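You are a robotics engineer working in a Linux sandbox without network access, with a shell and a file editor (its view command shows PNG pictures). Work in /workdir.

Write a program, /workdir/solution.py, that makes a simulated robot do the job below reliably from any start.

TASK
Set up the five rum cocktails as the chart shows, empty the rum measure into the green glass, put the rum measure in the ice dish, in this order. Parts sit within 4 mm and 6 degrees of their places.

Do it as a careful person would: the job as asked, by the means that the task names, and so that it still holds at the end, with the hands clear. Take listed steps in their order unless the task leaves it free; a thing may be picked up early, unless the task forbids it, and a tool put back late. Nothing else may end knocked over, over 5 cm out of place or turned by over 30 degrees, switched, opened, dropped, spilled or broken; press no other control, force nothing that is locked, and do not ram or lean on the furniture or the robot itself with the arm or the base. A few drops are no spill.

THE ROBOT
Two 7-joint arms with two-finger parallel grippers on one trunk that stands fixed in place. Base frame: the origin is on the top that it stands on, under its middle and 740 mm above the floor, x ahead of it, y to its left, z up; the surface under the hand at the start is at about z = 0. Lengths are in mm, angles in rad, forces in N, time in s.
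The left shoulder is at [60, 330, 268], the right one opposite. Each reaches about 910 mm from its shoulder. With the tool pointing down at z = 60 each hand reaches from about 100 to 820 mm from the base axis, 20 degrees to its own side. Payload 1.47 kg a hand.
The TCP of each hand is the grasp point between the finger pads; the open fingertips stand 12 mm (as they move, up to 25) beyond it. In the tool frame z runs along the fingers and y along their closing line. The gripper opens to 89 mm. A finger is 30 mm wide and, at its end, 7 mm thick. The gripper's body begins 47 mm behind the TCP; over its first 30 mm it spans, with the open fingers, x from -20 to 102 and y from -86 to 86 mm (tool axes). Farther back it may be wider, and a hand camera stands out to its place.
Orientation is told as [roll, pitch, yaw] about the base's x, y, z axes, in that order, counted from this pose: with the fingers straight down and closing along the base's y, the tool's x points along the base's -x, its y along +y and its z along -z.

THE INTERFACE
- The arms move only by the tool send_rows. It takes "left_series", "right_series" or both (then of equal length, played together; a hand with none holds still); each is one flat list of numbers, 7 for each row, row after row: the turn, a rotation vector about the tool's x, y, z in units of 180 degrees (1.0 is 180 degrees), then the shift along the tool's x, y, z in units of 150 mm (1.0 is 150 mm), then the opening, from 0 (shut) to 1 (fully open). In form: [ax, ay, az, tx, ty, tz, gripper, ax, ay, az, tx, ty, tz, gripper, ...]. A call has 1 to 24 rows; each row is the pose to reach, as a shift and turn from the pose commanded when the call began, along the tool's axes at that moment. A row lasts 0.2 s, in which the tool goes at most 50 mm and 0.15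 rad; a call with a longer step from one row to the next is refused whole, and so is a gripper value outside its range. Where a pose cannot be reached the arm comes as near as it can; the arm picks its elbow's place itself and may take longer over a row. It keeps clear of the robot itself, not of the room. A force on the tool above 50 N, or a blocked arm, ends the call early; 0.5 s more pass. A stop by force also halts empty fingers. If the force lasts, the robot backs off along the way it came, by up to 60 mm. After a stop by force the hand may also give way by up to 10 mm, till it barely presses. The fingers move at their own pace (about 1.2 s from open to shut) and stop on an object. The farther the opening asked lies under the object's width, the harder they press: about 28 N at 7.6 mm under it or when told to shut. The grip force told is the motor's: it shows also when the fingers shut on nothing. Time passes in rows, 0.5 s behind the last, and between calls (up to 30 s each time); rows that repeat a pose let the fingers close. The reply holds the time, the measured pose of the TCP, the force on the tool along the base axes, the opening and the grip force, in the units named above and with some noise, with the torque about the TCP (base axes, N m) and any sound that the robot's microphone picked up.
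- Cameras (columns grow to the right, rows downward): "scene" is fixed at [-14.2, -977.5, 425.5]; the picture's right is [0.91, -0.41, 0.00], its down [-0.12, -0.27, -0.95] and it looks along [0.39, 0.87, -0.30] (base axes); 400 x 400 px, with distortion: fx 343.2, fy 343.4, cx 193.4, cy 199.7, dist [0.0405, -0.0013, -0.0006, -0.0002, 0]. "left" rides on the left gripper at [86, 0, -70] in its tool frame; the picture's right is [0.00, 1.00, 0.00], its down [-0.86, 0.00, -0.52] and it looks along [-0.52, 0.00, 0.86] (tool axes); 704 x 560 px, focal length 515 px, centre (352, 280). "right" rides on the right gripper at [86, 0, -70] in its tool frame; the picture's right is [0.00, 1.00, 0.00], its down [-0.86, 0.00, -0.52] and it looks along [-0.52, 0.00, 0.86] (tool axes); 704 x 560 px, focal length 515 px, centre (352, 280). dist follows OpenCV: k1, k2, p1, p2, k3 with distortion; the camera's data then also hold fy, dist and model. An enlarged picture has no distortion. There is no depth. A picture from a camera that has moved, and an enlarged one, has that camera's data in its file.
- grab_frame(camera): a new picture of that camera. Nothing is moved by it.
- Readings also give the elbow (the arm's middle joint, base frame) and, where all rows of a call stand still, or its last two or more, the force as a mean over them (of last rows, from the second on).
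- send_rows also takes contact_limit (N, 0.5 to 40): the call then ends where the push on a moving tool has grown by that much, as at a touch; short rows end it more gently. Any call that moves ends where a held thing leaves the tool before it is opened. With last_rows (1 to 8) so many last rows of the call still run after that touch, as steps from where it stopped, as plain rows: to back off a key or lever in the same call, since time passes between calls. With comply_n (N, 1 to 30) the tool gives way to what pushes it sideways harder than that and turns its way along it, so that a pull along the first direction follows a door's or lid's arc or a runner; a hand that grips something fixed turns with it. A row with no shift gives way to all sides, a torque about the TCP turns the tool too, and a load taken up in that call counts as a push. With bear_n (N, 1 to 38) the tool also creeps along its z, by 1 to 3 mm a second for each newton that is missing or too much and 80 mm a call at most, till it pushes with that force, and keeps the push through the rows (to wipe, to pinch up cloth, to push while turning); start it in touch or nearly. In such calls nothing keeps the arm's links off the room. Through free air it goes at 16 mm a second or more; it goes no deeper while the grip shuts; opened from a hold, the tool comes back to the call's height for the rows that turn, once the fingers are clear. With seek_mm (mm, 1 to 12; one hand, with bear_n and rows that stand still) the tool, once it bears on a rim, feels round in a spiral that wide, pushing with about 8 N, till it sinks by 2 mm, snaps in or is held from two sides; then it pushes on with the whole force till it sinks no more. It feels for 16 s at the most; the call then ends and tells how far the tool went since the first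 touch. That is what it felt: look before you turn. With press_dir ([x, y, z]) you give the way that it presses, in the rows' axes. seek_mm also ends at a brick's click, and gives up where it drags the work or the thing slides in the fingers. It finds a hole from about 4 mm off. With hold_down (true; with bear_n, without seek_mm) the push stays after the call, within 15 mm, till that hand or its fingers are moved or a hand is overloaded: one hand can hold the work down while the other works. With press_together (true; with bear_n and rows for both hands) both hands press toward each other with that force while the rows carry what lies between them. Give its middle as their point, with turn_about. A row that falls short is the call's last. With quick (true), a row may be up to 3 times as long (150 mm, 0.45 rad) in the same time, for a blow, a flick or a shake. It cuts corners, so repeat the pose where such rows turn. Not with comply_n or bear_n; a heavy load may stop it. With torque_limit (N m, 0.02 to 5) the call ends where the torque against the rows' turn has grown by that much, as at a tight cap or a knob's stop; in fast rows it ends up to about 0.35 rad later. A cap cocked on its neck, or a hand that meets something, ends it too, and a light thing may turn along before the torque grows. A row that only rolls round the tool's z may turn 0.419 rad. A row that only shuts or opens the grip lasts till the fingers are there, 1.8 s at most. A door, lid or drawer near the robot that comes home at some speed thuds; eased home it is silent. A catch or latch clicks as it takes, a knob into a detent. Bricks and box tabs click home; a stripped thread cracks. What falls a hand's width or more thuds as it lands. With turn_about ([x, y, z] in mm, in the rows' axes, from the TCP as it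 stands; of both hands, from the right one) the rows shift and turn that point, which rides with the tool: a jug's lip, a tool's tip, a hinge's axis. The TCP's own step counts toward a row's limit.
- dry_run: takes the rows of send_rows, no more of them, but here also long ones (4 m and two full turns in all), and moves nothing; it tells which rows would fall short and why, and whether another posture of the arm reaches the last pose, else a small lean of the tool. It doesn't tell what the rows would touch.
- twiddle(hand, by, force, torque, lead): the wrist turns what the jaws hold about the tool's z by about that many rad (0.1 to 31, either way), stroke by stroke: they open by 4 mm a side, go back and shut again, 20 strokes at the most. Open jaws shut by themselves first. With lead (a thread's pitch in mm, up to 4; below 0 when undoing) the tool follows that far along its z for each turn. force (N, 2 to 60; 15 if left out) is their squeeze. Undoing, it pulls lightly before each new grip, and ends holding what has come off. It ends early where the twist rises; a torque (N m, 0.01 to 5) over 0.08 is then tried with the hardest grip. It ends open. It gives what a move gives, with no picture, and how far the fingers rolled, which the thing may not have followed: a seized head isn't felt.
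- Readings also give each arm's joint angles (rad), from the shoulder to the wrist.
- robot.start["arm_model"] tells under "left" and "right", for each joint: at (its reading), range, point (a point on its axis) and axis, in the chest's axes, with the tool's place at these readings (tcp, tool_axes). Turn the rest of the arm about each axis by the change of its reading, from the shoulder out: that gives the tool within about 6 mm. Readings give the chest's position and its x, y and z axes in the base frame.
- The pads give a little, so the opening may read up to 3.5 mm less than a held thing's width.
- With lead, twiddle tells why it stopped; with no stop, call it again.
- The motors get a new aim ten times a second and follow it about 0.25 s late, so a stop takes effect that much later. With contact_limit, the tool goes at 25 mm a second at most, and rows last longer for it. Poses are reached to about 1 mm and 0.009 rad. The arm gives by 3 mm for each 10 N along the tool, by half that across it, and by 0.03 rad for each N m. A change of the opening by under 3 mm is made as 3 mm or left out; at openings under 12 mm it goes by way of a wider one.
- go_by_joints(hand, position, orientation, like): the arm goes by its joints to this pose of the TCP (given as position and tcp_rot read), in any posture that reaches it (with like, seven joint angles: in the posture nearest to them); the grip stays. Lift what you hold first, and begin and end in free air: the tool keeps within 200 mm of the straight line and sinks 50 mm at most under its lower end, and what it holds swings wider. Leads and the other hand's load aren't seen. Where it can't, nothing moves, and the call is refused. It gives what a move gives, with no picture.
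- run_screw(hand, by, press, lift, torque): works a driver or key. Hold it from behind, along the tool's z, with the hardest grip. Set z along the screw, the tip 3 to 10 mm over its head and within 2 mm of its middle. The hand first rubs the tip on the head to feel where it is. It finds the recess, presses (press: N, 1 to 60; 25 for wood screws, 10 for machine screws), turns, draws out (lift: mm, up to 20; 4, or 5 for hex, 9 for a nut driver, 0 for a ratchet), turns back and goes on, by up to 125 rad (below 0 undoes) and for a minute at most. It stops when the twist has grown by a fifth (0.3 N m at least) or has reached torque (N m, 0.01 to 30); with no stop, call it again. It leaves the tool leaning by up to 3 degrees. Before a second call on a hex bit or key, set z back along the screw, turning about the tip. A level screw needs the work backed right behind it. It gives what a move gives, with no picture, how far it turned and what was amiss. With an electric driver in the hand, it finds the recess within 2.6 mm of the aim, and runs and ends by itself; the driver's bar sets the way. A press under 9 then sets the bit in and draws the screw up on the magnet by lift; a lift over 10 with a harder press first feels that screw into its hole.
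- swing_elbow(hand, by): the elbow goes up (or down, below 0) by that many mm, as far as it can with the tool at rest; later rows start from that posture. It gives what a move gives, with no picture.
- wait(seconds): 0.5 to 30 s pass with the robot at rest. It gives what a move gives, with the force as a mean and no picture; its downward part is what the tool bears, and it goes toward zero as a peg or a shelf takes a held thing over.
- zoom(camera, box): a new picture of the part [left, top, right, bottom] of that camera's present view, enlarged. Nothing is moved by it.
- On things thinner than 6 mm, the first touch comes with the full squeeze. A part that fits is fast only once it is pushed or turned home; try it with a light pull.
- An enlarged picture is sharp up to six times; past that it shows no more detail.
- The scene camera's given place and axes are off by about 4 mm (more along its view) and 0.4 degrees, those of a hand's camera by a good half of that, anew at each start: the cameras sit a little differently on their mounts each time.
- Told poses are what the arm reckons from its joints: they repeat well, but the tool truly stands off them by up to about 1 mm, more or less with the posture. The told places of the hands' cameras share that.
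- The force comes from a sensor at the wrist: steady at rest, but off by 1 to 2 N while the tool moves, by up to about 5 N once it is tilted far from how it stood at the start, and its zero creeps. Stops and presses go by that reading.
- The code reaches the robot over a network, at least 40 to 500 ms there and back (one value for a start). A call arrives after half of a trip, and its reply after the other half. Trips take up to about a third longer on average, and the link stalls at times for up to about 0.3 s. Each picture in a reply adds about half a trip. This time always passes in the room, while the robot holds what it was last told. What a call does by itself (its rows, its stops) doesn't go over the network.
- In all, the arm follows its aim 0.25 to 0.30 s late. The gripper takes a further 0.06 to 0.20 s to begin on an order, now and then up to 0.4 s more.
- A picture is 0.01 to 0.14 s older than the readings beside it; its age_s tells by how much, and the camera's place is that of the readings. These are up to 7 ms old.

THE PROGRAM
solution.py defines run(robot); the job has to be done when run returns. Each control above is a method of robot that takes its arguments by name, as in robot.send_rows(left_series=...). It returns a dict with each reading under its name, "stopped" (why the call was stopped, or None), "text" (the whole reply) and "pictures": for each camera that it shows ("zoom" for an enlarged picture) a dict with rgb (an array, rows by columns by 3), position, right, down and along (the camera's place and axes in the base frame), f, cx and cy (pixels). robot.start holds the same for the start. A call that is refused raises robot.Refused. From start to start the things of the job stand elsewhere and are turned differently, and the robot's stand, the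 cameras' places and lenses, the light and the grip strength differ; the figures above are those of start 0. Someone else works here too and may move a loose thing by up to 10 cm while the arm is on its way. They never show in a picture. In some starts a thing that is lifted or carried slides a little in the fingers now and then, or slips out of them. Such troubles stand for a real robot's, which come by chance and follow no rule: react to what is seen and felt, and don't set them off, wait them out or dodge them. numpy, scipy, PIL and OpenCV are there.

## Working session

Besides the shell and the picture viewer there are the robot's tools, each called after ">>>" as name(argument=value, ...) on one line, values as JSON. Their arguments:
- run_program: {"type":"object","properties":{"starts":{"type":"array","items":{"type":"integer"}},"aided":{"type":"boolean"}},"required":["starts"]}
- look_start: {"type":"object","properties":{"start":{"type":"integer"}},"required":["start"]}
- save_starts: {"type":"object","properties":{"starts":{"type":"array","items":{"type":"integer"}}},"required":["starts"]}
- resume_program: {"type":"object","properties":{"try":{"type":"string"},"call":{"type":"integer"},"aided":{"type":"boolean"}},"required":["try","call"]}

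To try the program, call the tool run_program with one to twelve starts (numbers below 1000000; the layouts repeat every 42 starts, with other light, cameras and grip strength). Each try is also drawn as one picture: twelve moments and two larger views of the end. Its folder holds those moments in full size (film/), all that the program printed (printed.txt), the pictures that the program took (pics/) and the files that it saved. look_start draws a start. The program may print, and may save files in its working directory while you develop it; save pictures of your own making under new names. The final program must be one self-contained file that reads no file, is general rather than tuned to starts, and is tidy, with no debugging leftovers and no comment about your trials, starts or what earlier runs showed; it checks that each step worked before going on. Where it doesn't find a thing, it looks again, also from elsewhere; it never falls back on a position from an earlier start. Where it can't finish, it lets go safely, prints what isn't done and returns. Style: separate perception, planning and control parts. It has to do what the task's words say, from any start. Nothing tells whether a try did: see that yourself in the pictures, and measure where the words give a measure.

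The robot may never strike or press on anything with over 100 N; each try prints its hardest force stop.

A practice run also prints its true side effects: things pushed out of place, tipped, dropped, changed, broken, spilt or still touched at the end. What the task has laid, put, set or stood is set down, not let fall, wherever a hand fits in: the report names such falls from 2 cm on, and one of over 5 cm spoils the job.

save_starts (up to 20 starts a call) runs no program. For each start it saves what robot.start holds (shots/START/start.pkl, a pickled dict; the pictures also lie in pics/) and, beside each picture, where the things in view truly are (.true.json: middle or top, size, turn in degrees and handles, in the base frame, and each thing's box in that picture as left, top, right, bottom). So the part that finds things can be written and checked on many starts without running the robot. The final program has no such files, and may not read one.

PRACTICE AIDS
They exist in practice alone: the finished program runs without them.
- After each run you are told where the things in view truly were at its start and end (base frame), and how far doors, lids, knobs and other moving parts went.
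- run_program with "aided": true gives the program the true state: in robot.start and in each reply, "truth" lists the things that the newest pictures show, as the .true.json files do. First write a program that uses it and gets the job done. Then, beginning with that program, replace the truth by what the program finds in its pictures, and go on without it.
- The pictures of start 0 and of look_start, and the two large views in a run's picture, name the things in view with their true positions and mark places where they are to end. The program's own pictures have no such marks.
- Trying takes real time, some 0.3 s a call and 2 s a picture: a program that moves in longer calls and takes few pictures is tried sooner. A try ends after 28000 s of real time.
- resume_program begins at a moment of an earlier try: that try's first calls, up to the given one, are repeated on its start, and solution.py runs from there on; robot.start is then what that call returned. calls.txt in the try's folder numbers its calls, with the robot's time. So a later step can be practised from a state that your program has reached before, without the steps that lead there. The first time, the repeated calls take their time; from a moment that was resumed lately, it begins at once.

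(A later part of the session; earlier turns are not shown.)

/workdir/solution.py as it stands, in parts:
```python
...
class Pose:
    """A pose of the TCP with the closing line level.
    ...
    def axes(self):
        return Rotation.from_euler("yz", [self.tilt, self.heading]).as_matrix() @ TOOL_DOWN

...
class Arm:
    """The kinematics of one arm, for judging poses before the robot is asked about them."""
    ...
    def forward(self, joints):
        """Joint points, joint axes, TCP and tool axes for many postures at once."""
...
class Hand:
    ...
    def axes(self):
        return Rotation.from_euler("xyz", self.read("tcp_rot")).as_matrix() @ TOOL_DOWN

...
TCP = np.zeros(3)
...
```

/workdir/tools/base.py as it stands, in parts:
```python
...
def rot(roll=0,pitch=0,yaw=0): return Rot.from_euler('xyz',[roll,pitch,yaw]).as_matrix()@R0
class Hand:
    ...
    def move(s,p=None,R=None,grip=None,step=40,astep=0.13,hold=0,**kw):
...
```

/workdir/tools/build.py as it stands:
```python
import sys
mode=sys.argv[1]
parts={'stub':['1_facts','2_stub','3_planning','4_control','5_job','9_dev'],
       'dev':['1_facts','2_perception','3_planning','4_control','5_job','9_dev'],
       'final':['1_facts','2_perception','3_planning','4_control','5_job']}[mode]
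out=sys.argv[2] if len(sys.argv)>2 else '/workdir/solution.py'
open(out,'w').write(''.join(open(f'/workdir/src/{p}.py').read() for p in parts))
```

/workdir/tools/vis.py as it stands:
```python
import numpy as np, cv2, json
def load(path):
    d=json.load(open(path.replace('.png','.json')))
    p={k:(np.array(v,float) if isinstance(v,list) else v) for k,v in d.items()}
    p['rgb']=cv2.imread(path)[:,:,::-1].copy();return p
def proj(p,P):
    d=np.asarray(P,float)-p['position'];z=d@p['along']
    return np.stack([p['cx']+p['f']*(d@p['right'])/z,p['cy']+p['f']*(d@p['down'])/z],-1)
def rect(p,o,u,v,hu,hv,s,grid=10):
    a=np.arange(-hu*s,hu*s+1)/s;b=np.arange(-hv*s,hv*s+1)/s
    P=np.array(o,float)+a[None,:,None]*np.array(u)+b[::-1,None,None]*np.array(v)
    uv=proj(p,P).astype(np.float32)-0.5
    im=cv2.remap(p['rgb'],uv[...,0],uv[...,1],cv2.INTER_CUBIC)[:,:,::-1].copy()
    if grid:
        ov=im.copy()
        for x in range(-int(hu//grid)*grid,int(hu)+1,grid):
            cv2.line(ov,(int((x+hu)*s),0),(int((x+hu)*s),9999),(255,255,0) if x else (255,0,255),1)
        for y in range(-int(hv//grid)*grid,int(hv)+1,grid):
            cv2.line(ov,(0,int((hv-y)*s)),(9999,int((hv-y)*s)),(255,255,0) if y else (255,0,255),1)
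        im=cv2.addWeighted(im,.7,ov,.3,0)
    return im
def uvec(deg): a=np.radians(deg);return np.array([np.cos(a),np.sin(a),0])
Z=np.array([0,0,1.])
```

```bash
cd /workdir; cat > tools/lg.py <<'E'
import sys,pickle
d=pickle.load(open(sys.argv[1]+'/log.pkl','rb'));a,b=int(sys.argv[2]),int(sys.argv[3]);mode=sys.argv[4] if len(sys.argv)>4 else 'j'
for e in d['log'][a-1:b]:
    if e['call'] in('dry_run','grab_frame','zoom'):
        if mode!='j':print(e['n'],e['call'],e['stack'][-2:])
        continue
    s='left' if 'left_series' in e['kw'] or e['kw'].get('hand')=='left' else 'right'
    if e['call']=='wait': s=last
    last=s
    if mode=='j': print(e['n'],e['time'],s[0],e[s+'_position'],e[s+'_tcp_rot'],e[s+'_joint angles'],e['stack'][-3][0],(e['stopped'] or '')[:30])
    else: print(e['n'],e['time'],s[0],e[s+'_position'],e[s+'_tcp_rot'],'F',e[s+'_contact_force'],'w',e[s+'_width'],e[s+'_finger_force'],e['stack'][-2][0],(e['stopped'] or '')[:30])
E
python3 tools/lg.py runs/012_start0 1 64; wc -l solution.py src/*
```

```text
2 5.5 l [189.7, 640.6, 340.0] [-0.002, 0.0, 2.397] [-0.321, -0.628, -0.609, 2.161, -0.344, 1.522, -1.564] go 
4 11.1 r [189.8, -640.6, 339.8] [-0.004, -0.004, -2.403] [0.103, -0.864, -0.801, 2.126, -0.583, 1.682, -1.297] go 
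6 14.5 l [310.7, 666.7, 415.1] [0.005, 0.545, 1.573] [-0.368, 0.475, -1.129, 1.105, 0.592, 2.327, -2.841] go 
9 18.3 l [310.1, 416.4, 415.5] [0.0, 0.544, 1.571] [0.18, -0.614, -0.606, 1.998, 0.19, 1.84, -1.841] go 
12 22.1 l [310.2, 166.4, 414.9] [-0.002, 0.546, 1.567] [0.262, -0.749, -0.066, 2.253, 0.487, 1.517, -1.36] go 
15 27.4 l [189.9, 639.9, 339.4] [0.003, 0.001, 2.398] [-0.304, -0.634, -0.62, 2.159, -0.351, 1.529, -1.552] go 
17 30.9 r [309.6, -667.0, 415.4] [0.0, 0.539, -1.574] [1.178, -0.787, -1.491, 1.154, -0.318, 2.189, -1.96] go 
20 34.7 r [309.8, -416.3, 415.4] [-0.003, 0.545, -1.574] [0.572, -0.833, -0.766, 2.005, 0.007, 1.808, -1.567] go 
23 38.4 r [309.4, -166.2, 414.9] [-0.002, 0.542, -1.572] [0.62, -0.794, -0.265, 2.271, 0.309, 1.426, -1.169] go 
25 40.7 l [189.9, 639.6, 340.4] [0.002, -0.002, 2.398] [-0.304, -0.635, -0.616, 2.159, -0.353, 1.529, -1.548] place_glass 
27 45.3 r [189.8, -640.6, 340.4] [-0.005, 0.0, -2.401] [0.042, -0.819, -0.784, 2.129, -0.541, 1.651, -1.342] go 
29 49.4 l [339.4, 257.6, 268.9] [0.002, 0.0, 1.927] [0.119, -0.663, 0.106, 2.498, 0.068, 1.307, -1.03] go 
30 52.9 l [454.4, -157.1, 189.6] [-0.004, -0.002, 2.356] [0.553, 0.625, 0.482, 1.349, -0.293, 1.239, 0.269] go 
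31 54.5 l [454.1, -156.9, 129.8] [-0.004, 0.0, 2.355] [0.553, 0.672, 0.461, 1.447, -0.319, 1.096, 0.288] place_glass 
33 56.5 l [453.6, -157.0, 109.6] [-0.004, 0.0, 2.355] [0.557, 0.695, 0.45, 1.47, -0.332, 1.054, 0.295] place_glass 
34 59.7 l [454.2, -157.9, 61.7] [-0.004, 0.0, 2.355] [0.571, 0.764, 0.424, 1.497, -0.36, 0.958, 0.312] shift 
35 61.1 l [454.3, -156.5, 62.1] [-0.004, 0.0, 2.355] [0.569, 0.761, 0.424, 1.503, -0.36, 0.956, 0.311] place_glass 
36 62.4 l [452.8, -156.9, 62.1] [-0.004, 0.0, 2.355] [0.571, 0.759, 0.424, 1.504, -0.36, 0.955, 0.314] place_glass 
37 63.8 l [454.3, -156.5, 62.1] [-0.004, 0.0, 2.355] [0.569, 0.761, 0.424, 1.503, -0.36, 0.956, 0.311] place_glass 
38 65.2 l [453.7, -157.4, 61.8] [-0.004, 0.0, 2.355] [0.571, 0.763, 0.424, 1.499, -0.36, 0.956, 0.312] place_glass 
39 67.5 l [453.7, -157.3, 61.6] [-0.002, 0.0, 2.355] [0.569, 0.763, 0.424, 1.501, -0.358, 0.956, 0.312] place_glass 
40 69.5 l [453.3, -157.7, 190.4] [-0.004, 0.0, 2.355] [0.539, 0.627, 0.506, 1.351, -0.307, 1.241, 0.276] rise 
51 77.2 l [159.0, -201.5, 189.7] [-0.003, -0.001, 2.611] [0.834, 0.323, 0.621, 1.808, -0.213, 1.08, 1.004] go 
52 78.8 l [159.9, -202.1, 129.9] [-0.004, -0.001, 2.62] [0.859, 0.405, 0.588, 1.881, -0.276, 0.939, 1.051] place_glass 
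54 81.3 l [159.3, -201.2, 87.5] [-0.004, -0.001, 2.62] [0.883, 0.473, 0.553, 1.918, -0.328, 0.843, 1.086] place_glass 
55 82.7 l [160.0, -202.5, 87.6] [-0.004, -0.001, 2.62] [0.883, 0.476, 0.552, 1.911, -0.33, 0.846, 1.086] place_glass 
56 84.1 l [159.7, -200.9, 88.0] [-0.004, -0.001, 2.62] [0.881, 0.471, 0.555, 1.918, -0.326, 0.845, 1.086] place_glass 
57 85.6 l [160.1, -202.3, 87.4] [-0.004, -0.001, 2.62] [0.883, 0.476, 0.552, 1.913, -0.328, 0.846, 1.086] place_glass 
58 87.0 l [160.1, -202.3, 87.4] [-0.004, -0.001, 2.62] [0.883, 0.476, 0.552, 1.913, -0.328, 0.846, 1.086] place_glass 
60 90.3 l [159.6, -202.9, 74.9] [-0.002, 0.0, 2.62] [0.895, 0.501, 0.539, 1.918, -0.346, 0.817, 1.1] shift stopped in row 7 (left hand): 
61 91.7 l [159.7, -202.0, 74.9] [-0.002, 0.0, 2.62] [0.892, 0.497, 0.541, 1.922, -0.346, 0.815, 1.098] place_glass 
62 93.6 l [159.8, -201.8, 160.1] [-0.002, 0.0, 2.62] [0.852, 0.358, 0.599, 1.85, -0.236, 1.005, 1.026] rise 
64 95.7 l [159.3, -202.2, 178.8] [-0.002, 0.0, 2.62] [0.848, 0.335, 0.606, 1.822, -0.218, 1.052, 1.016] rise 
  851 solution.py
  135 src/1_facts.py
   29 src/2_stub.py
  211 src/3_planning.py
  138 src/4_control.py
  301 src/5_job.py
   37 src/9_dev.py
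 1702 total
```

View /workdir/runs/012_start0/film.png

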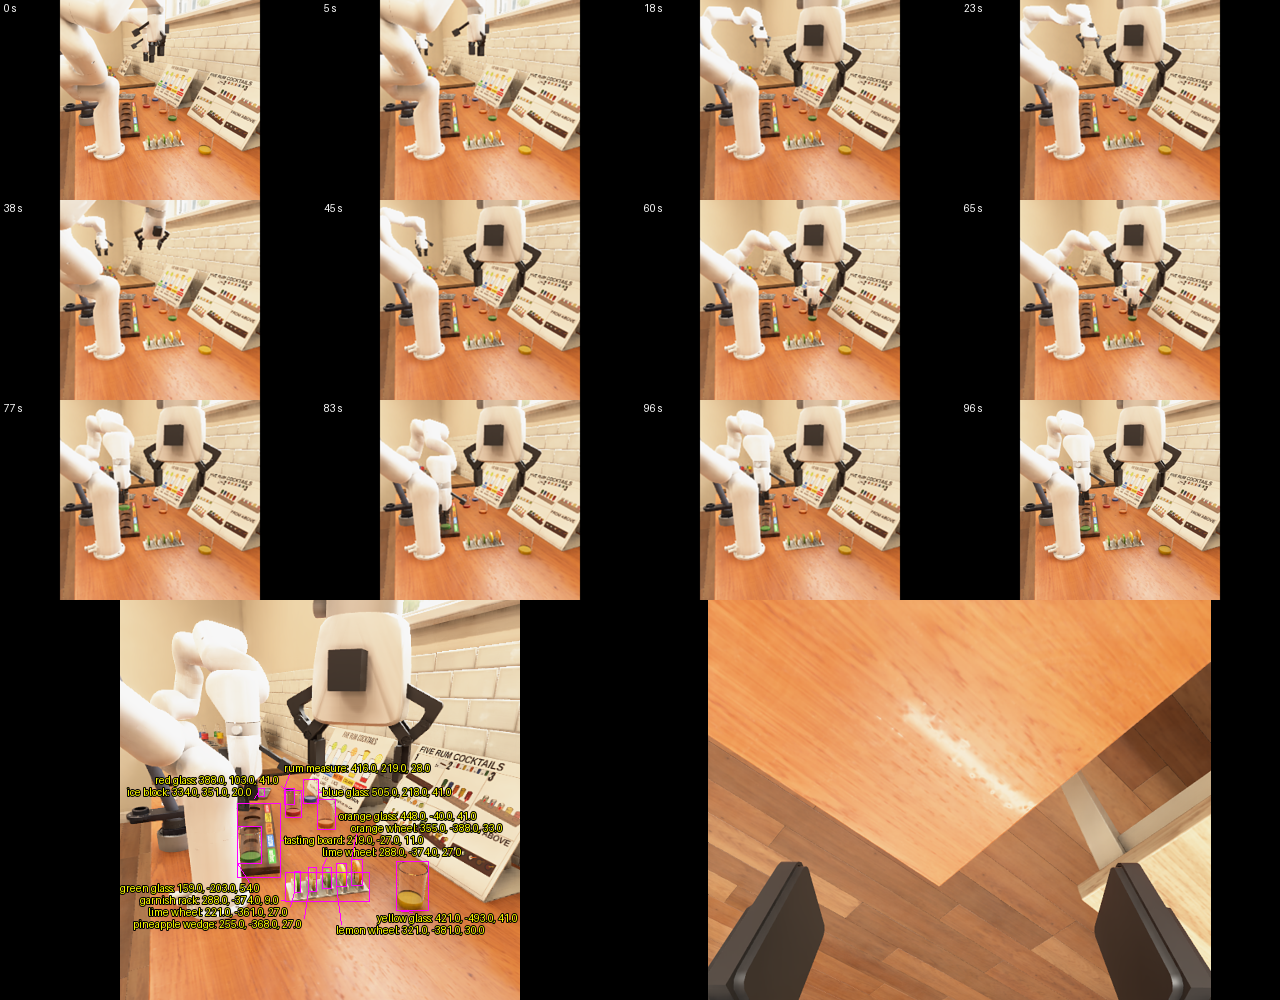

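```bash
cd /workdir
cat tools/base.py > solution.py; cat >> solution.py <<'E'
def run(robot):
    L=Hand(robot,'left');Rr=Hand(robot,'right')
    Rr.move([300,-560,330],rot(0,0,-1.5))
    L.move([300,-120,200],rot(0,0,1.5));L.move([250,-150,100],hold=2)
    log=[]
    seq=[(0,0,0)]+[(.3,0,0)]*6+[(-.3,0,0)]*4+[(0,.3,0)]*6+[(0,-.3,0)]*4+[(0,0,-3)]*5
    for d in seq:
        r=L.move(L.p+d)
        p=robot.grab_frame(camera='left')['pictures']['left']
        log.append((L.p.copy(),r['left_position'],r['left_tcp_rot'],p))
    pickle.dump(log,open('t.pkl','wb'))
E
```

```text
(no output)
```

>>> run_program(starts=[0], aided=true)

```text
start 0: the program ran to its end; ended at 58 s after 55 calls; force stops 0; side effects: none; picture: runs/013_start0/film.png
truly, at the start (base frame, mm): tasting board middle [219.0, -27.0, 11.0], turned 75.0 degrees; green glass middle [454.0, -157.0, 41.0], turned 34.0 degrees; ice block middle [280.0, 376.0, 20.0], turned -34.0 degrees; lime wheel middle [288.0, -374.0, 27.0], turned -101.0 degrees; blue glass middle [505.0, 218.0, 41.0], turned -179.0 degrees; ice block middle [334.0, 351.0, 20.0], turned -27.0 degrees; lime wheel middle [221.0, -361.0, 27.0], turned -101.0 degrees; orange glass middle [448.0, -40.0, 41.0], turned -144.0 degrees; ice block middle [305.0, 431.0, 20.0], turned -20.0 degrees; orange wheel middle [355.0, -388.0, 33.0], turned -101.0 degrees; yellow glass middle [421.0, -493.0, 41.0], turned -10.0 degrees; pineapple wedge middle [255.0, -368.0, 27.0], turned -101.0 degrees; red glass middle [388.0, 103.0, 41.0], turned -96.0 degrees; lemon wheel middle [321.0, -381.0, 30.0], turned -101.0 degrees; rum measure middle [416.0, 219.0, 28.0], turned -91.0 degrees; dish top [320.0, 391.0, 4.0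], turned -25.0 degrees
truly, at the end (base frame, mm): tasting board middle [219.0, -27.0, 11.0], turned 75.0 degrees; green glass middle [454.0, -157.0, 41.0], turned 34.0 degrees; ice block middle [280.0, 376.0, 20.0], turned -34.0 degrees; lime wheel middle [288.0, -374.0, 27.0], turned -101.0 degrees; blue glass middle [505.0, 218.0, 41.0], turned -179.0 degrees; lime wheel middle [221.0, -361.0, 27.0], turned -101.0 degrees; orange glass middle [448.0, -40.0, 41.0], turned -144.0 degrees; ice block middle [305.0, 431.0, 20.0], turned -20.0 degrees; orange wheel middle [355.0, -388.0, 33.0], turned -101.0 degrees; yellow glass middle [421.0, -493.0, 41.0], turned -10.0 degrees; pineapple wedge middle [255.0, -368.0, 27.0], turned -101.0 degrees; red glass middle [388.0, 103.0, 41.0], turned -96.0 degrees; lemon wheel middle [321.0, -381.0, 30.0], turned -101.0 degrees; garnish rack middle [288.0, -374.0, 9.0], turned -101.0 degrees; leaflet middle [663.0, -346.0, 133.0], turned -91.0 degrees
```

```bash
cd /workdir; D=$(ls -d runs/* | tail -1); python3 - $D <<'E'
import sys,pickle;sys.path.insert(0,'tools')
from vis import *
log=pickle.load(open(sys.argv[1]+'/t.pkl','rb'))
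p0=log[0][3]
print(p0['position'],p0['along'])
o=np.array([222,-165,22.])
def R(p): return cv2.GaussianBlur(rect(p,o,[1,0,0],[0,1,0],20,25,6,grid=0).astype(np.float32).mean(2),(0,0),1.5)
A=R(p0);cv2.imwrite('tmp/a.jpg',A)
for c,pos,rot,p in log:
    W=np.eye(2,3,dtype=np.float32)
    cc,W=cv2.findTransformECC(A,R(p),W,cv2.MOTION_TRANSLATION,(3,100,1e-6))
    e=np.array([W[0,2],-W[1,2]])/6   # apparent shift of the world under told camera pose
    cam=p['position']-p0['position']
    print('cmd',np.round(c-log[0][0],2),'tcp',np.round(np.array(pos)-log[0][1],2),'cam',np.round(cam,2),'true',np.round(cam[:2]-e,2),'resid',np.round(e,2),round(cc,3))
E
```

```text
[ 244.  -235.   170.6] [ 0.0383  0.5157 -0.8559]
cmd [0. 0. 0.] tcp [0. 0. 0.] cam [0. 0. 0.] true [-0.  0.] resid [ 0. -0.] 1.0
cmd [0.3 0.  0. ] tcp [0. 0. 0.] cam [-0.1  0.   0. ] true [-0.04 -0.01] resid [-0.06  0.01] 0.992
cmd [0.6 0.  0. ] tcp [0. 0. 0.] cam [-0.1  0.   0. ] true [-0.04 -0.01] resid [-0.06  0.01] 0.993
cmd [0.9 0.  0. ] tcp [ 1.  -0.6  0. ] cam [ 0.8 -0.7 -0.1] true [ 0.98 -0.45] resid [-0.18 -0.25] 0.997
cmd [1.2 0.  0. ] tcp [ 0.9 -0.6  0. ] cam [ 1.3  0.4 -0.1] true [1.25 0.49] resid [ 0.05 -0.09] 0.994
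cmd [1.5 0.  0. ] tcp [1.4 0.4 0. ] cam [1.2 0.4 0. ] true [1.29 0.44] resid [-0.09 -0.04] 0.995
cmd [1.8 0.  0. ] tcp [1.4 0.4 0. ] cam [1.2 0.4 0. ] true [1.27 0.44] resid [-0.07 -0.04] 0.987
cmd [1.5 0.  0. ] tcp [1.4 0.4 0. ] cam [1.2 0.3 0. ] true [1.28 0.44] resid [-0.08 -0.14] 0.988
cmd [1.2 0.  0. ] tcp [1.4 0.4 0. ] cam [1.2 0.3 0. ] true [1.28 0.44] resid [-0.08 -0.14] 0.989
cmd [0.9 0.  0. ] tcp [1.4 0.4 0. ] cam [1.2 0.3 0. ] true [1.29 0.44] resid [-0.09 -0.14] 0.997
cmd [0.6 0.  0. ] tcp [-0.2 -0.1 -0.3] cam [-0.2 -0.2  0.1] true [-0.01 -0.16] resid [-0.19 -0.04] 0.996
cmd [0.6 0.3 0. ] tcp [ 0.2  1.  -0.1] cam [0.2 0.9 0. ] true [0.38 0.84] resid [-0.18  0.06] 0.991
cmd [0.6 0.6 0. ] tcp [0.2 0.9 0. ] cam [ 0.2  0.9 -0.1] true [0.36 0.85] resid [-0.16  0.05] 0.995
cmd [0.6 0.9 0. ] tcp [0.2 0.9 0. ] cam [ 0.2  0.9 -0.1] true [0.34 0.86] resid [-0.14  0.04] 0.994
cmd [0.6 1.2 0. ] tcp [0.2 0.9 0. ] cam [ 0.2  0.9 -0.1] true [0.37 0.87] resid [-0.17  0.03] 0.996
cmd [0.6 1.5 0. ] tcp [ 0.6  2.  -0.3] cam [ 0.6  1.8 -0.3] true [0.76 1.87] resid [-0.16 -0.07] 0.991
cmd [0.6 1.8 0. ] tcp [ 0.6  1.9 -0.3] cam [ 0.6  1.8 -0.3] true [0.73 1.83] resid [-0.13 -0.03] 0.996
cmd [0.6 1.5 0. ] tcp [ 0.6  1.9 -0.3] cam [ 0.6  1.8 -0.3] true [0.77 1.85] resid [-0.17 -0.05] 0.994
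cmd [0.6 1.2 0. ] tcp [ 0.6  1.9 -0.3] cam [ 0.6  1.8 -0.3] true [0.76 1.85] resid [-0.16 -0.05] 0.994
cmd [0.6 0.9 0. ] tcp [ 0.2  0.7 -0.2] cam [ 0.3  0.7 -0.3] true [0.32 0.85] resid [-0.02 -0.15] 0.998
cmd [0.6 0.6 0. ] tcp [ 0.2  0.8 -0.3] cam [ 0.3  0.8 -0.2] true [0.33 0.83] resid [-0.03 -0.03] 0.995
cmd [ 0.6  0.6 -3. ] tcp [ 0.2  0.8 -3.4] cam [ 0.2  0.9 -3.2] true [0.33 0.9 ] resid [-0.13  0.  ] 0.998
cmd [ 0.6  0.6 -6. ] tcp [ 0.2  1.  -6.7] cam [ 0.2  0.8 -6.1] true [0.32 0.8 ] resid [-0.12 -0.  ] 0.997
cmd [ 0.6  0.6 -9. ] tcp [ 0.3  0.9 -9.7] cam [ 0.   0.9 -9.2] true [0.28 0.81] resid [-0.28  0.09] 0.995
cmd [  0.6   0.6 -12. ] tcp [  0.2   0.9 -11.8] cam [  0.3   0.9 -11.5] true [0.42 0.62] resid [-0.12  0.28] 0.994
cmd [  0.6   0.6 -15. ] tcp [  0.2   0.8 -14.8] cam [  0.2   0.6 -14.7] true [0.38 0.82] resid [-0.18 -0.22] 0.987[ WARN:0@0.036] global loadsave.cpp:1063 imwrite_ Unsupported depth image for selected encoder is fallbacked to CV_8U.
```

```bash
cd /workdir
python3 tools/build.py stub; python3 - <<'E'
import sys,pickle,time;sys.path.insert(0,'/workdir')
from solution import *
d=pickle.load(open('/workdir/shots/0/start.pkl','rb'))
for side,sg in[('right',-1),('left',1)]:
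  a=Arm(d['arm_model'][side],np.array(d['chest position']))
  for pl,h in[([250,620,340],1.6),([300,600,340],1.6),([220,680,340],1.8)]:
    P=Pose(np.array([pl[0],sg*pl[1],pl[2]],float),sg*h)
    def f(x):
        q=np.r_[1.4,x];_,_,t,R=a.forward(q[None])
        return np.r_[(t[0]-P.place)/300,Rotation.from_matrix(R[0]@P.axes.T).as_rotvec()]
    r=optimize.least_squares(f,[-.8,-1.7,2,-.7,1.9,-1.]);q=np.r_[1.4,r.x]
    print(side,pl,np.round(q,2),round(r.cost,6),np.round(a.forward(q[None])[0][0,[3,5]]))
E
```

```text
right [250, 620, 340] [ 1.4  -1.73 -0.44  1.95 -1.16  2.66 -1.18] 0.0 [[  32. -626.  269.]
 [ 179. -647.  587.]]
right [300, 600, 340] [ 1.4  -1.64 -0.57  1.94 -1.16  2.51 -1.17] 0.0 [[  38. -626.  292.]
 [ 229. -628.  587.]]
right [220, 680, 340] [ 1.4   0.37 -2.65  2.04  0.17  1.43 -2.65] 0.0 [[  95. -273.  558.]
 [ 200. -607.  587.]]
left [250, 620, 340] [ 1.4  -1.73 -0.44  1.95 -1.16  2.66 -1.18] 0.0 [[ 32. 627. 269.]
 [179. 647. 587.]]
left [300, 600, 340] [ 1.4  -1.64 -0.57  1.94 -1.16  2.51 -1.17] 0.0 [[ 38. 626. 292.]
 [229. 628. 587.]]
left [220, 680, 340] [ 1.4   0.37 -2.65  2.04  0.17  1.43 -2.65] 0.0 [[ 95. 273. 558.]
 [200. 607. 587.]]
```

```bash
cd /workdir && ls src tools runs && wc -l src/*
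```

```text
runs:
002_start1
005_start0
006_start0
007_start0
008_start0
009_start0
010_start0
011_start0
011_start1
011_start3
012_start0
013_start0

src:
1_facts.py
2_stub.py
3_planning.py
4_control.py
5_job.py
9_dev.py

tools:
base.py
build.py
lg.py
mont.py
vis.py
  135 src/1_facts.py
   29 src/2_stub.py
  211 src/3_planning.py
  138 src/4_control.py
  301 src/5_job.py
   37 src/9_dev.py
  851 total
```

```bash
cd /workdir && cat src/1_facts.py src/2_stub.py src/3_planning.py
```

```text
"""Five rum cocktails: glasses onto the tasting board, ice, fruit, then the rum.

The file has five parts: facts and geometry, perception, planning, control, and the job.
Lengths are in mm, angles in rad and forces in N; places are in the robot's base frame.
"""
from dataclasses import dataclass, field, replace

import cv2
import numpy as np
from scipy import ndimage, optimize
from scipy.spatial.transform import Rotation

# ======================================================================================
# Facts and geometry
# ======================================================================================

# The chart, in the order of the names on the board: glass, fruit, and the turn of the ice
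# block against the board as the top view draws it (None: no ice).
CHART = (
    ("green", "lime", np.radians(0)),
    ("blue", "lime", np.radians(25)),
    ("orange", "orange", np.radians(50)),
    ("yellow", "pineapple", None),
    ("red", "lemon", None),
)
COLOURS = tuple(row[0] for row in CHART)
FRUIT_BEARING = np.radians(30)  # where on the rim the top view draws the fruit

BOARD_HALF, BOARD_TOP = (240.0, 56.0), 22.0
WELL_PITCH, WELL_OFFSET, WELL_RADIUS, WELL_FLOOR = 92.0, 12.0, 26.8, 13.0
LABEL_OFFSET, LABEL_HALF = -40.0, (42.0, 9.6)
GLASS_HEIGHT, GLASS_RADIUS, RIM_RADIUS = 82.0, 29.0, 27.9
FOOT_RADIUS, GLASS_FLOOR = 25.5, 14.5
ICE_SIDE = 31.0
DISH_HALF, DISH_TOP, DISH_FLOOR = 67.5, 14.0, 4.0
MEASURE_HEIGHT, MEASURE_RADIUS, MEASURE_FOOT_RADIUS = 56.0, 21.5, 17.0
RACK_HALF, RACK_TOP, RACK_FLOOR, RACK_PITCH = (34.0, 88.0), 17.0, 5.0, 34.0
FRUIT_THICKNESS, SLIT_WIDTH = 7.0, 4.4
FRUIT_SIZES = {  # width, height and depth of the slit
    "lime": (44.0, 43.0, 24.5),
    "lemon": (50.0, 49.0, 27.5),
    "orange": (56.0, 55.0, 30.5),
    "pineapple": (50.0, 44.0, 22.5),
}

FULL_OPENING = 88.9
CAMERA_PLACE = np.array([85.7, 0.2, -70.6])  # in the tool's axes
CAMERA_SLANT = 0.544  # between the camera's view and the fingers
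TOOL_DOWN = np.diag([-1.0, 1.0, -1.0])
UP = np.array([0.0, 0.0, 1.0])


class Trouble(Exception):
    """A step did not work out."""


def wrap(angle, period=2 * np.pi):
    return (angle + period / 2) % period - period / 2


def bearing(angle):
    """The level unit vector (or vectors) at this angle."""
    return np.stack([np.cos(angle), np.sin(angle), np.zeros_like(angle, float)], -1)


def level_distance(a, b):
    return float(np.hypot(a[0] - b[0], a[1] - b[1]))


def at_height(point, z):
    return np.array([point[0], point[1], z], float)


def tip_reach(opening):
    """How far the fingertips stand beyond the TCP; they swing on parallel links."""
    return float(np.sqrt(55.0**2 - (opening / 2 - 9.0) ** 2) - 30.0)


@dataclass(frozen=True)
class Pose:
    """A pose of the TCP with the closing line level.

    The camera looks toward `heading`; a positive `tilt` raises the camera over the fingers.
    """

    place: np.ndarray
    heading: float
    tilt: float = 0.0

    @property
    def axes(self):
        return Rotation.from_euler("yz", [self.tilt, self.heading]).as_matrix() @ TOOL_DOWN

    def shifted(self, by):
        return replace(self, place=self.place + by)

    def raised_to(self, z):
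        return replace(self, place=at_height(self.place, z))

    @staticmethod
    def bringing(tool_point, target, heading, tilt=0.0):
        """The pose that brings a point given in the tool's axes to the target."""
        axes = Pose(np.zeros(3), heading, tilt).axes
        return Pose(np.asarray(target, float) - axes @ tool_point, heading, tilt)


@dataclass
class Thing:
    """Something that stands upright: the middle of its underside, and its turn."""

    kind: str
    foot: np.ndarray
    yaw: float = 0.0
    score: float = 0.0

    def point(self, x, y, z=0.0):
        return self.foot + x * bearing(self.yaw) + y * bearing(self.yaw + np.pi / 2) + z * UP


@dataclass
class World:
    """What is known about the things on the counter."""

    board: Thing = None
    dish: Thing = None
    rack: Thing = None
    measure: Thing = None
    glasses: dict = field(default_factory=dict)  # by colour
    ice: list = field(default_factory=list)  # not yet in a glass
    fruit: list = field(default_factory=list)  # not yet on a rim
    garnishes: dict = field(default_factory=dict)  # fruit on a rim, by the glass's colour

    def well(self, colour):
        along = (COLOURS.index(colour) - 2) * WELL_PITCH
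        return self.board.point(along, WELL_OFFSET, WELL_FLOOR)


class Mount: pass
class View:
    def __init__(s,picture,mount,width): s.truth=picture.get('truth')
def _thing(t):
    n=t['name']
    if n=='dish': return Thing('dish',np.array([*t['top'][:2],0.]),np.radians(t['yaw']))
    k={'tasting':'board','garnish':'rack','rum':'measure'}.get(n.split()[0],n.split()[0])
    if n=='ice dish': k='x'
    return Thing(k,np.array([*t['centre'][:2],t['foot_top_z'][0]]),np.radians(t['yaw']))
def find_all(views,world):
    T={}
    for v in views:
        for t in v.truth: T[t['name'],tuple(t.get('centre',t.get('top')))]=_thing(t)
    T=list(T.values())
    world.glasses={t.kind:t for t in T if t.kind in COLOURS and not any(t.kind=='orange' and t.foot[2]>2 for _ in [0])}
    world.fruit=[t for t in T if t.kind in FRUIT_SIZES and t.foot[2]>2]
    world.ice=[t for t in T if t.kind=='ice']
    for k in['board','dish','measure']: setattr(world,k,[t for t in T if t.kind==k][0])
    world.rack=Thing('rack',at_height(np.mean([f.foot for f in world.fruit],0),0),world.fruit[0].yaw)
def locate(view,thing):
    c=[_thing(t) for t in view.truth]
    c=[t for t in c if t.kind==thing.kind]
    if c:
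        t=min(c,key=lambda t:np.linalg.norm(t.foot-thing.foot))
        d=level_distance(t.foot,thing.foot)
        if d>3: print('MOVED',thing.kind,round(d))
        if thing.kind!='board' or d>3: thing.foot,thing.yaw=t.foot,t.yaw


# ======================================================================================
# Planning
# ======================================================================================

CARRY_HEIGHT = 190.0  # of the TCP; what hangs from the hand then clears every garnish
CHART_FOOT, CHART_LEAN, CHART_HEIGHT = 500.0, np.radians(20), 265.0
HEADINGS = np.radians(np.arange(0, 360, 15))


class Arm:
    """The kinematics of one arm, for judging poses before the robot is asked about them."""

    def __init__(self, model, chest):
        self.rest = np.array(model["at"])
        self.low, self.high = np.array(model["range"]).T
        self.points = np.array(model["point"]) + chest
        self.axes = np.array(model["axis"])
        self.tcp = np.array(model["tcp"]) + chest
        self.tool = np.array(model["tool_axes"]).T
        self.shoulder = self.points[0]
        self.swing_sense, self.roll_sense = np.sign(self.axes[[0, 6], 2])

    def azimuth(self, place):
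        return np.arctan2(place[..., 1] - self.shoulder[1], place[..., 0] - self.shoulder[0])

    def twist(self, pose):
        """The heading against the arm's own direction: 0 in the middle of the wrist's range."""
        return wrap(pose.heading - self.azimuth(pose.place) - np.pi)

    def forward(self, joints):
        """Joint points, joint axes, TCP and tool axes for many postures at once."""
        turn, shift = np.tile(np.eye(3), (len(joints), 1, 1)), np.zeros((len(joints), 3))
        points, axes = [], []
        for point, axis, angles in zip(self.points, self.axes, (joints - self.rest).T):
            points.append(turn @ point + shift)
            axes.append(turn @ axis)
            turn = turn @ Rotation.from_rotvec(angles[:, None] * axis).as_matrix()
            shift = points[-1] - turn @ point
        return np.stack(points, 1), np.stack(axes, 1), turn @ self.tcp + shift, turn @ self.tool

    def postures(self, poses):
        """Elbow-up postures for the poses, and how much room (rad) each leaves to the limits."""
        places, tools = np.array([p.place for p in poses]), np.array([p.axes for p in poses])
        joints = np.tile([0.0, -0.2, 0.0, 1.9, 0.0, 1.4, 0.0], (len(poses), 1))
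        joints[:, 0] = self.swing_sense * self.azimuth(places)
        joints[:, 6] = [self.roll_sense * self.twist(p) for p in poses]
        for step in range(40):
            points, axes, tcp, tool = self.forward(joints)
            turn = Rotation.from_matrix(tools @ tool.transpose(0, 2, 1)).as_rotvec()
            error = np.hstack([(places - tcp) / 300, turn])[..., None]
            jacobian = np.concatenate([np.cross(axes, tcp[:, None] - points) / 300, axes], 2)
            inverse = jacobian @ np.linalg.inv(
                jacobian.transpose(0, 2, 1) @ jacobian + 1e-3 * np.eye(6))
            pull = (joints * [0, 0, -0.4, 0, -0.1, 0, 0])[..., None] * (step < 30)
            change = (inverse @ (error - jacobian.transpose(0, 2, 1) @ pull) + pull)[..., 0]
            joints += change / np.maximum(1, np.abs(change).max(1, keepdims=True) / 0.3)
        room = np.minimum(joints - self.low, self.high - joints).min(1)
        return joints, np.where(np.abs(error).max((1, 2)) < 0.01, room, -1.0)

    def link_spheres(self, joints):
        """Spheres (x, y, z, radius) along the forearm and the wrist."""
        points = self.forward(joints)[0]
        elbow, wrist, flange = points[:, 3], points[:, 5], points[:, 6]
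        middles = [wrist + (elbow - wrist) * share for share in (0, 0.2, 0.4, 0.7)]
        middles = np.stack(middles + [(wrist + flange) / 2], 1)
        return np.concatenate([middles, np.full(middles.shape[:2] + (1,), 55.0)], 2)


def hand_spheres(opening):
    """Spheres (x, y, z, radius) in the tool's axes that fill the hand at this opening."""
    tip, half = tip_reach(opening), opening / 2
    spheres = [(90, 0, -81, 19), (58, 0, -106, 9), (0, 0, -180, 42), (0, 0, -225, 48)]
    for side in (-1, 1):
        spheres += [(x, side * (half + 3.5), tip - 3.5, 3.5) for x in (-12, 0, 12)]
        spheres += [(x, side * (half + 6.5), tip - back, 6.5)
                    for x in (-9, 9) for back in (16, 27, 38)]
        spheres += [(0, side * (half + 12), tip - 48, 11), (0, side * (half + 26), tip - 60, 9),
                    (0, side * (half * 0.8 + 43), tip - 76, 10)]
        spheres += [(0, side * 27, -70, 27), (0, side * 20, -102, 33), (0, side * 14, -132, 37)]
    return np.array(spheres, float)


class Room:
    """What must not be touched: upright blocks with rounded corners, and the charts."""

    def __init__(self, world, without=()):
        things = [world.board, world.dish, world.rack, world.measure, *world.glasses.values(),
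                  *world.ice, *world.fruit, *world.garnishes.values()]
        things = [thing for thing in things if thing is not None]
        blocks = [(*thing.foot[:2], thing.yaw, *self.outline(thing)) for thing in things
                  if not any(thing is other for other in without)]
        for y in (-330, 330):  # the columns of the arms and their flanges
            blocks += [(60, y, 0, 0, 0, 52, 330), (60, y, 0, 0, 0, 65, 20)]
        blocks += [(0, 0, 0, 0, 0, 48, 110), (-20, 0, 0, 0, 0, 30, 800)]  # the middle post
        self.blocks = np.array(blocks, float)
        # The charts lean back from behind everything that stands on the counter.
        self.chart_foot = max([CHART_FOOT] + [thing.foot[0] + 35 for thing in things])

    @staticmethod
    def outline(thing):
        """Half length, half width, corner radius and height of a thing's top."""
        if thing.kind in FRUIT_SIZES:
            width, height, _ = FRUIT_SIZES[thing.kind]
            shape = width / 2, FRUIT_THICKNESS / 2, 0, height
        else:
            shape = {"board": (*BOARD_HALF, 0, BOARD_TOP), "rack": (*RACK_HALF, 0, RACK_TOP),
                     "dish": (DISH_HALF, DISH_HALF, 0, DISH_TOP),
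                     "ice": (ICE_SIDE / 2, ICE_SIDE / 2, 0, ICE_SIDE),
                     "measure": (0, 0, MEASURE_RADIUS, MEASURE_HEIGHT),
                     }.get(thing.kind, (0, 0, GLASS_RADIUS, GLASS_HEIGHT))
        return *shape[:3], thing.foot[2] + shape[3]

    def gap(self, spheres):
        """The least distance to the room for each set of spheres (sets, spheres, 4)."""
        x, y, yaw, half_x, half_y, corner, top = self.blocks.T
        dx, dy, z = spheres[..., :1] - x, spheres[..., 1:2] - y, spheres[..., 2:3]
        out_x = np.abs(dx * np.cos(yaw) + dy * np.sin(yaw)) - half_x
        out_y = np.abs(dy * np.cos(yaw) - dx * np.sin(yaw)) - half_y
        aside = np.hypot(np.maximum(out_x, 0), np.maximum(out_y, 0)) - corner
        blocks = np.where((aside > 0) & (z > top), np.hypot(aside, z - top),
                          np.maximum(aside, z - top)).min(-1)
        x, z = spheres[..., 0], spheres[..., 2]
        chart = (self.chart_foot - x) * np.cos(CHART_LEAN) + z * np.sin(CHART_LEAN)
        chart = np.maximum(chart, z - CHART_HEIGHT)
        return (np.minimum(np.minimum(blocks, chart), z + 10) - spheres[..., 3]).min(-1)

    def hand_gap(self, poses, opening):
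        spheres = hand_spheres(opening)
        middles = np.array([spheres[:, :3] @ pose.axes.T + pose.place for pose in poses])
        radii = np.broadcast_to(spheres[:, 3:], middles.shape[:2] + (1,))
        return self.gap(np.concatenate([middles, radii], 2))


@dataclass
class Option:
    """One way to do a step: the poses that it passes, and how good it is."""

    poses: list
    merit: float = 0.0


def rank(arm, room, candidates, opening, least_gap=2.0):
    """The candidates (lists of poses of one length) that are in reach and clear, best first."""
    poses = [pose for candidate in candidates for pose in candidate]
    joints, slack = arm.postures(poses)
    gap = np.minimum(room.hand_gap(poses, opening), room.gap(arm.link_spheres(joints)))
    shape = len(candidates), -1
    gap, slack = gap.reshape(shape).min(1), slack.reshape(shape).min(1)
    twist = np.abs([arm.twist(pose) for pose in poses]).reshape(shape).max(1)
    bend = np.abs(joints[:, [2, 4]]).sum(1).reshape(shape).max(1)
    merit = np.minimum(gap, 25) / 25 + np.minimum(slack, 0.6) / 0.6 - 0.05 * twist - 0.1 * bend
    good = (gap >= least_gap) & (slack > 0.08) & (twist < 2.95)
    return sorted((Option(candidates[k], merit[k]) for k in np.flatnonzero(good)),
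                  key=lambda option: -option.merit)


def from_above(pose, height=CARRY_HEIGHT):
    """The way straight down to a pose."""
    top = max(height, pose.place[2])
    return [pose.raised_to(z) for z in (top, pose.place[2] + min(35, top - pose.place[2]))] + [pose]


def sweep(arm, start, goal, start_twist=None, count=12):
    """Poses between two poses that keep the wrist in its range and the hand off its own column."""
    start_twist = arm.twist(start) if start_twist is None else start_twist
    ends = np.array([start.place, goal.place])
    keep_off = min(290.0, np.hypot(*(ends - arm.shoulder)[:, :2].T).min())
    poses = []
    for share in np.arange(1, count + 1) / count:
        place = start.place + share * (goal.place - start.place)
        short = keep_off - level_distance(place, arm.shoulder)
        place = place + max(short, 0) * bearing(arm.azimuth(place))
        twist = start_twist + share * (arm.twist(goal) - start_twist)
        poses.append(Pose(place, arm.azimuth(place) + np.pi + twist,
                          start.tilt + share * (goal.tilt - start.tilt)))
    return poses


def routes(arm, room, start, start_twist, goal, opening):
    """Ways through free air from one pose to another, the safest of the short ones first."""
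    height = max(start.place[2], goal.place[2])
    ways = [sweep(arm, start, goal, start_twist)]
    for share in (0.5, 0.0, 1.0):
        y = start.place[1] + share * (goal.place[1] - start.place[1])
        for rise in (0, 130):
            place = np.array([350.0, y, height + rise])
            first = Pose(place, arm.azimuth(place) + np.pi + np.clip(start_twist, -3, 3), start.tilt)
            second = Pose(place, arm.azimuth(place) + np.pi + arm.twist(goal), goal.tilt)
            ways.append(sweep(arm, start, first, start_twist, 6) + sweep(arm, first, second, count=8)
                        + sweep(arm, second, goal, count=6))
    enough = min(15.0, room.hand_gap([start, goal], opening).min() - 1)
    gaps = [min(room.hand_gap(way, opening).min(), enough) for way in ways]
    order = sorted(range(len(ways)), key=lambda k: -gaps[k])
    return [ways[k] for k in order if gaps[k] >= min(enough, 0)]


def pouring(tool_lip, grip_tilt, rim_middle, heading):
    """Poses that tip the held measure over a glass, its lip coming down as it tips.

    A hand that holds the measure with the camera on top pours toward where the camera is.
    """
    sense = np.sign(grip_tilt)
    onward = -sense * bearing(heading)
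    poses = []
    for degrees, inside, above in ((0, 8, 66), (15, 10, 48), (30, 12, 30), (45, 13, 20),
                                   (60, 14, 16), (75, 15, 14), (90, 17, 14), (108, 20, 14)):
        lip = rim_middle + (inside - RIM_RADIUS) * onward + above * UP
        poses.append(Pose.bringing(tool_lip, lip, heading, grip_tilt - sense * np.radians(degrees)))
    return poses
```

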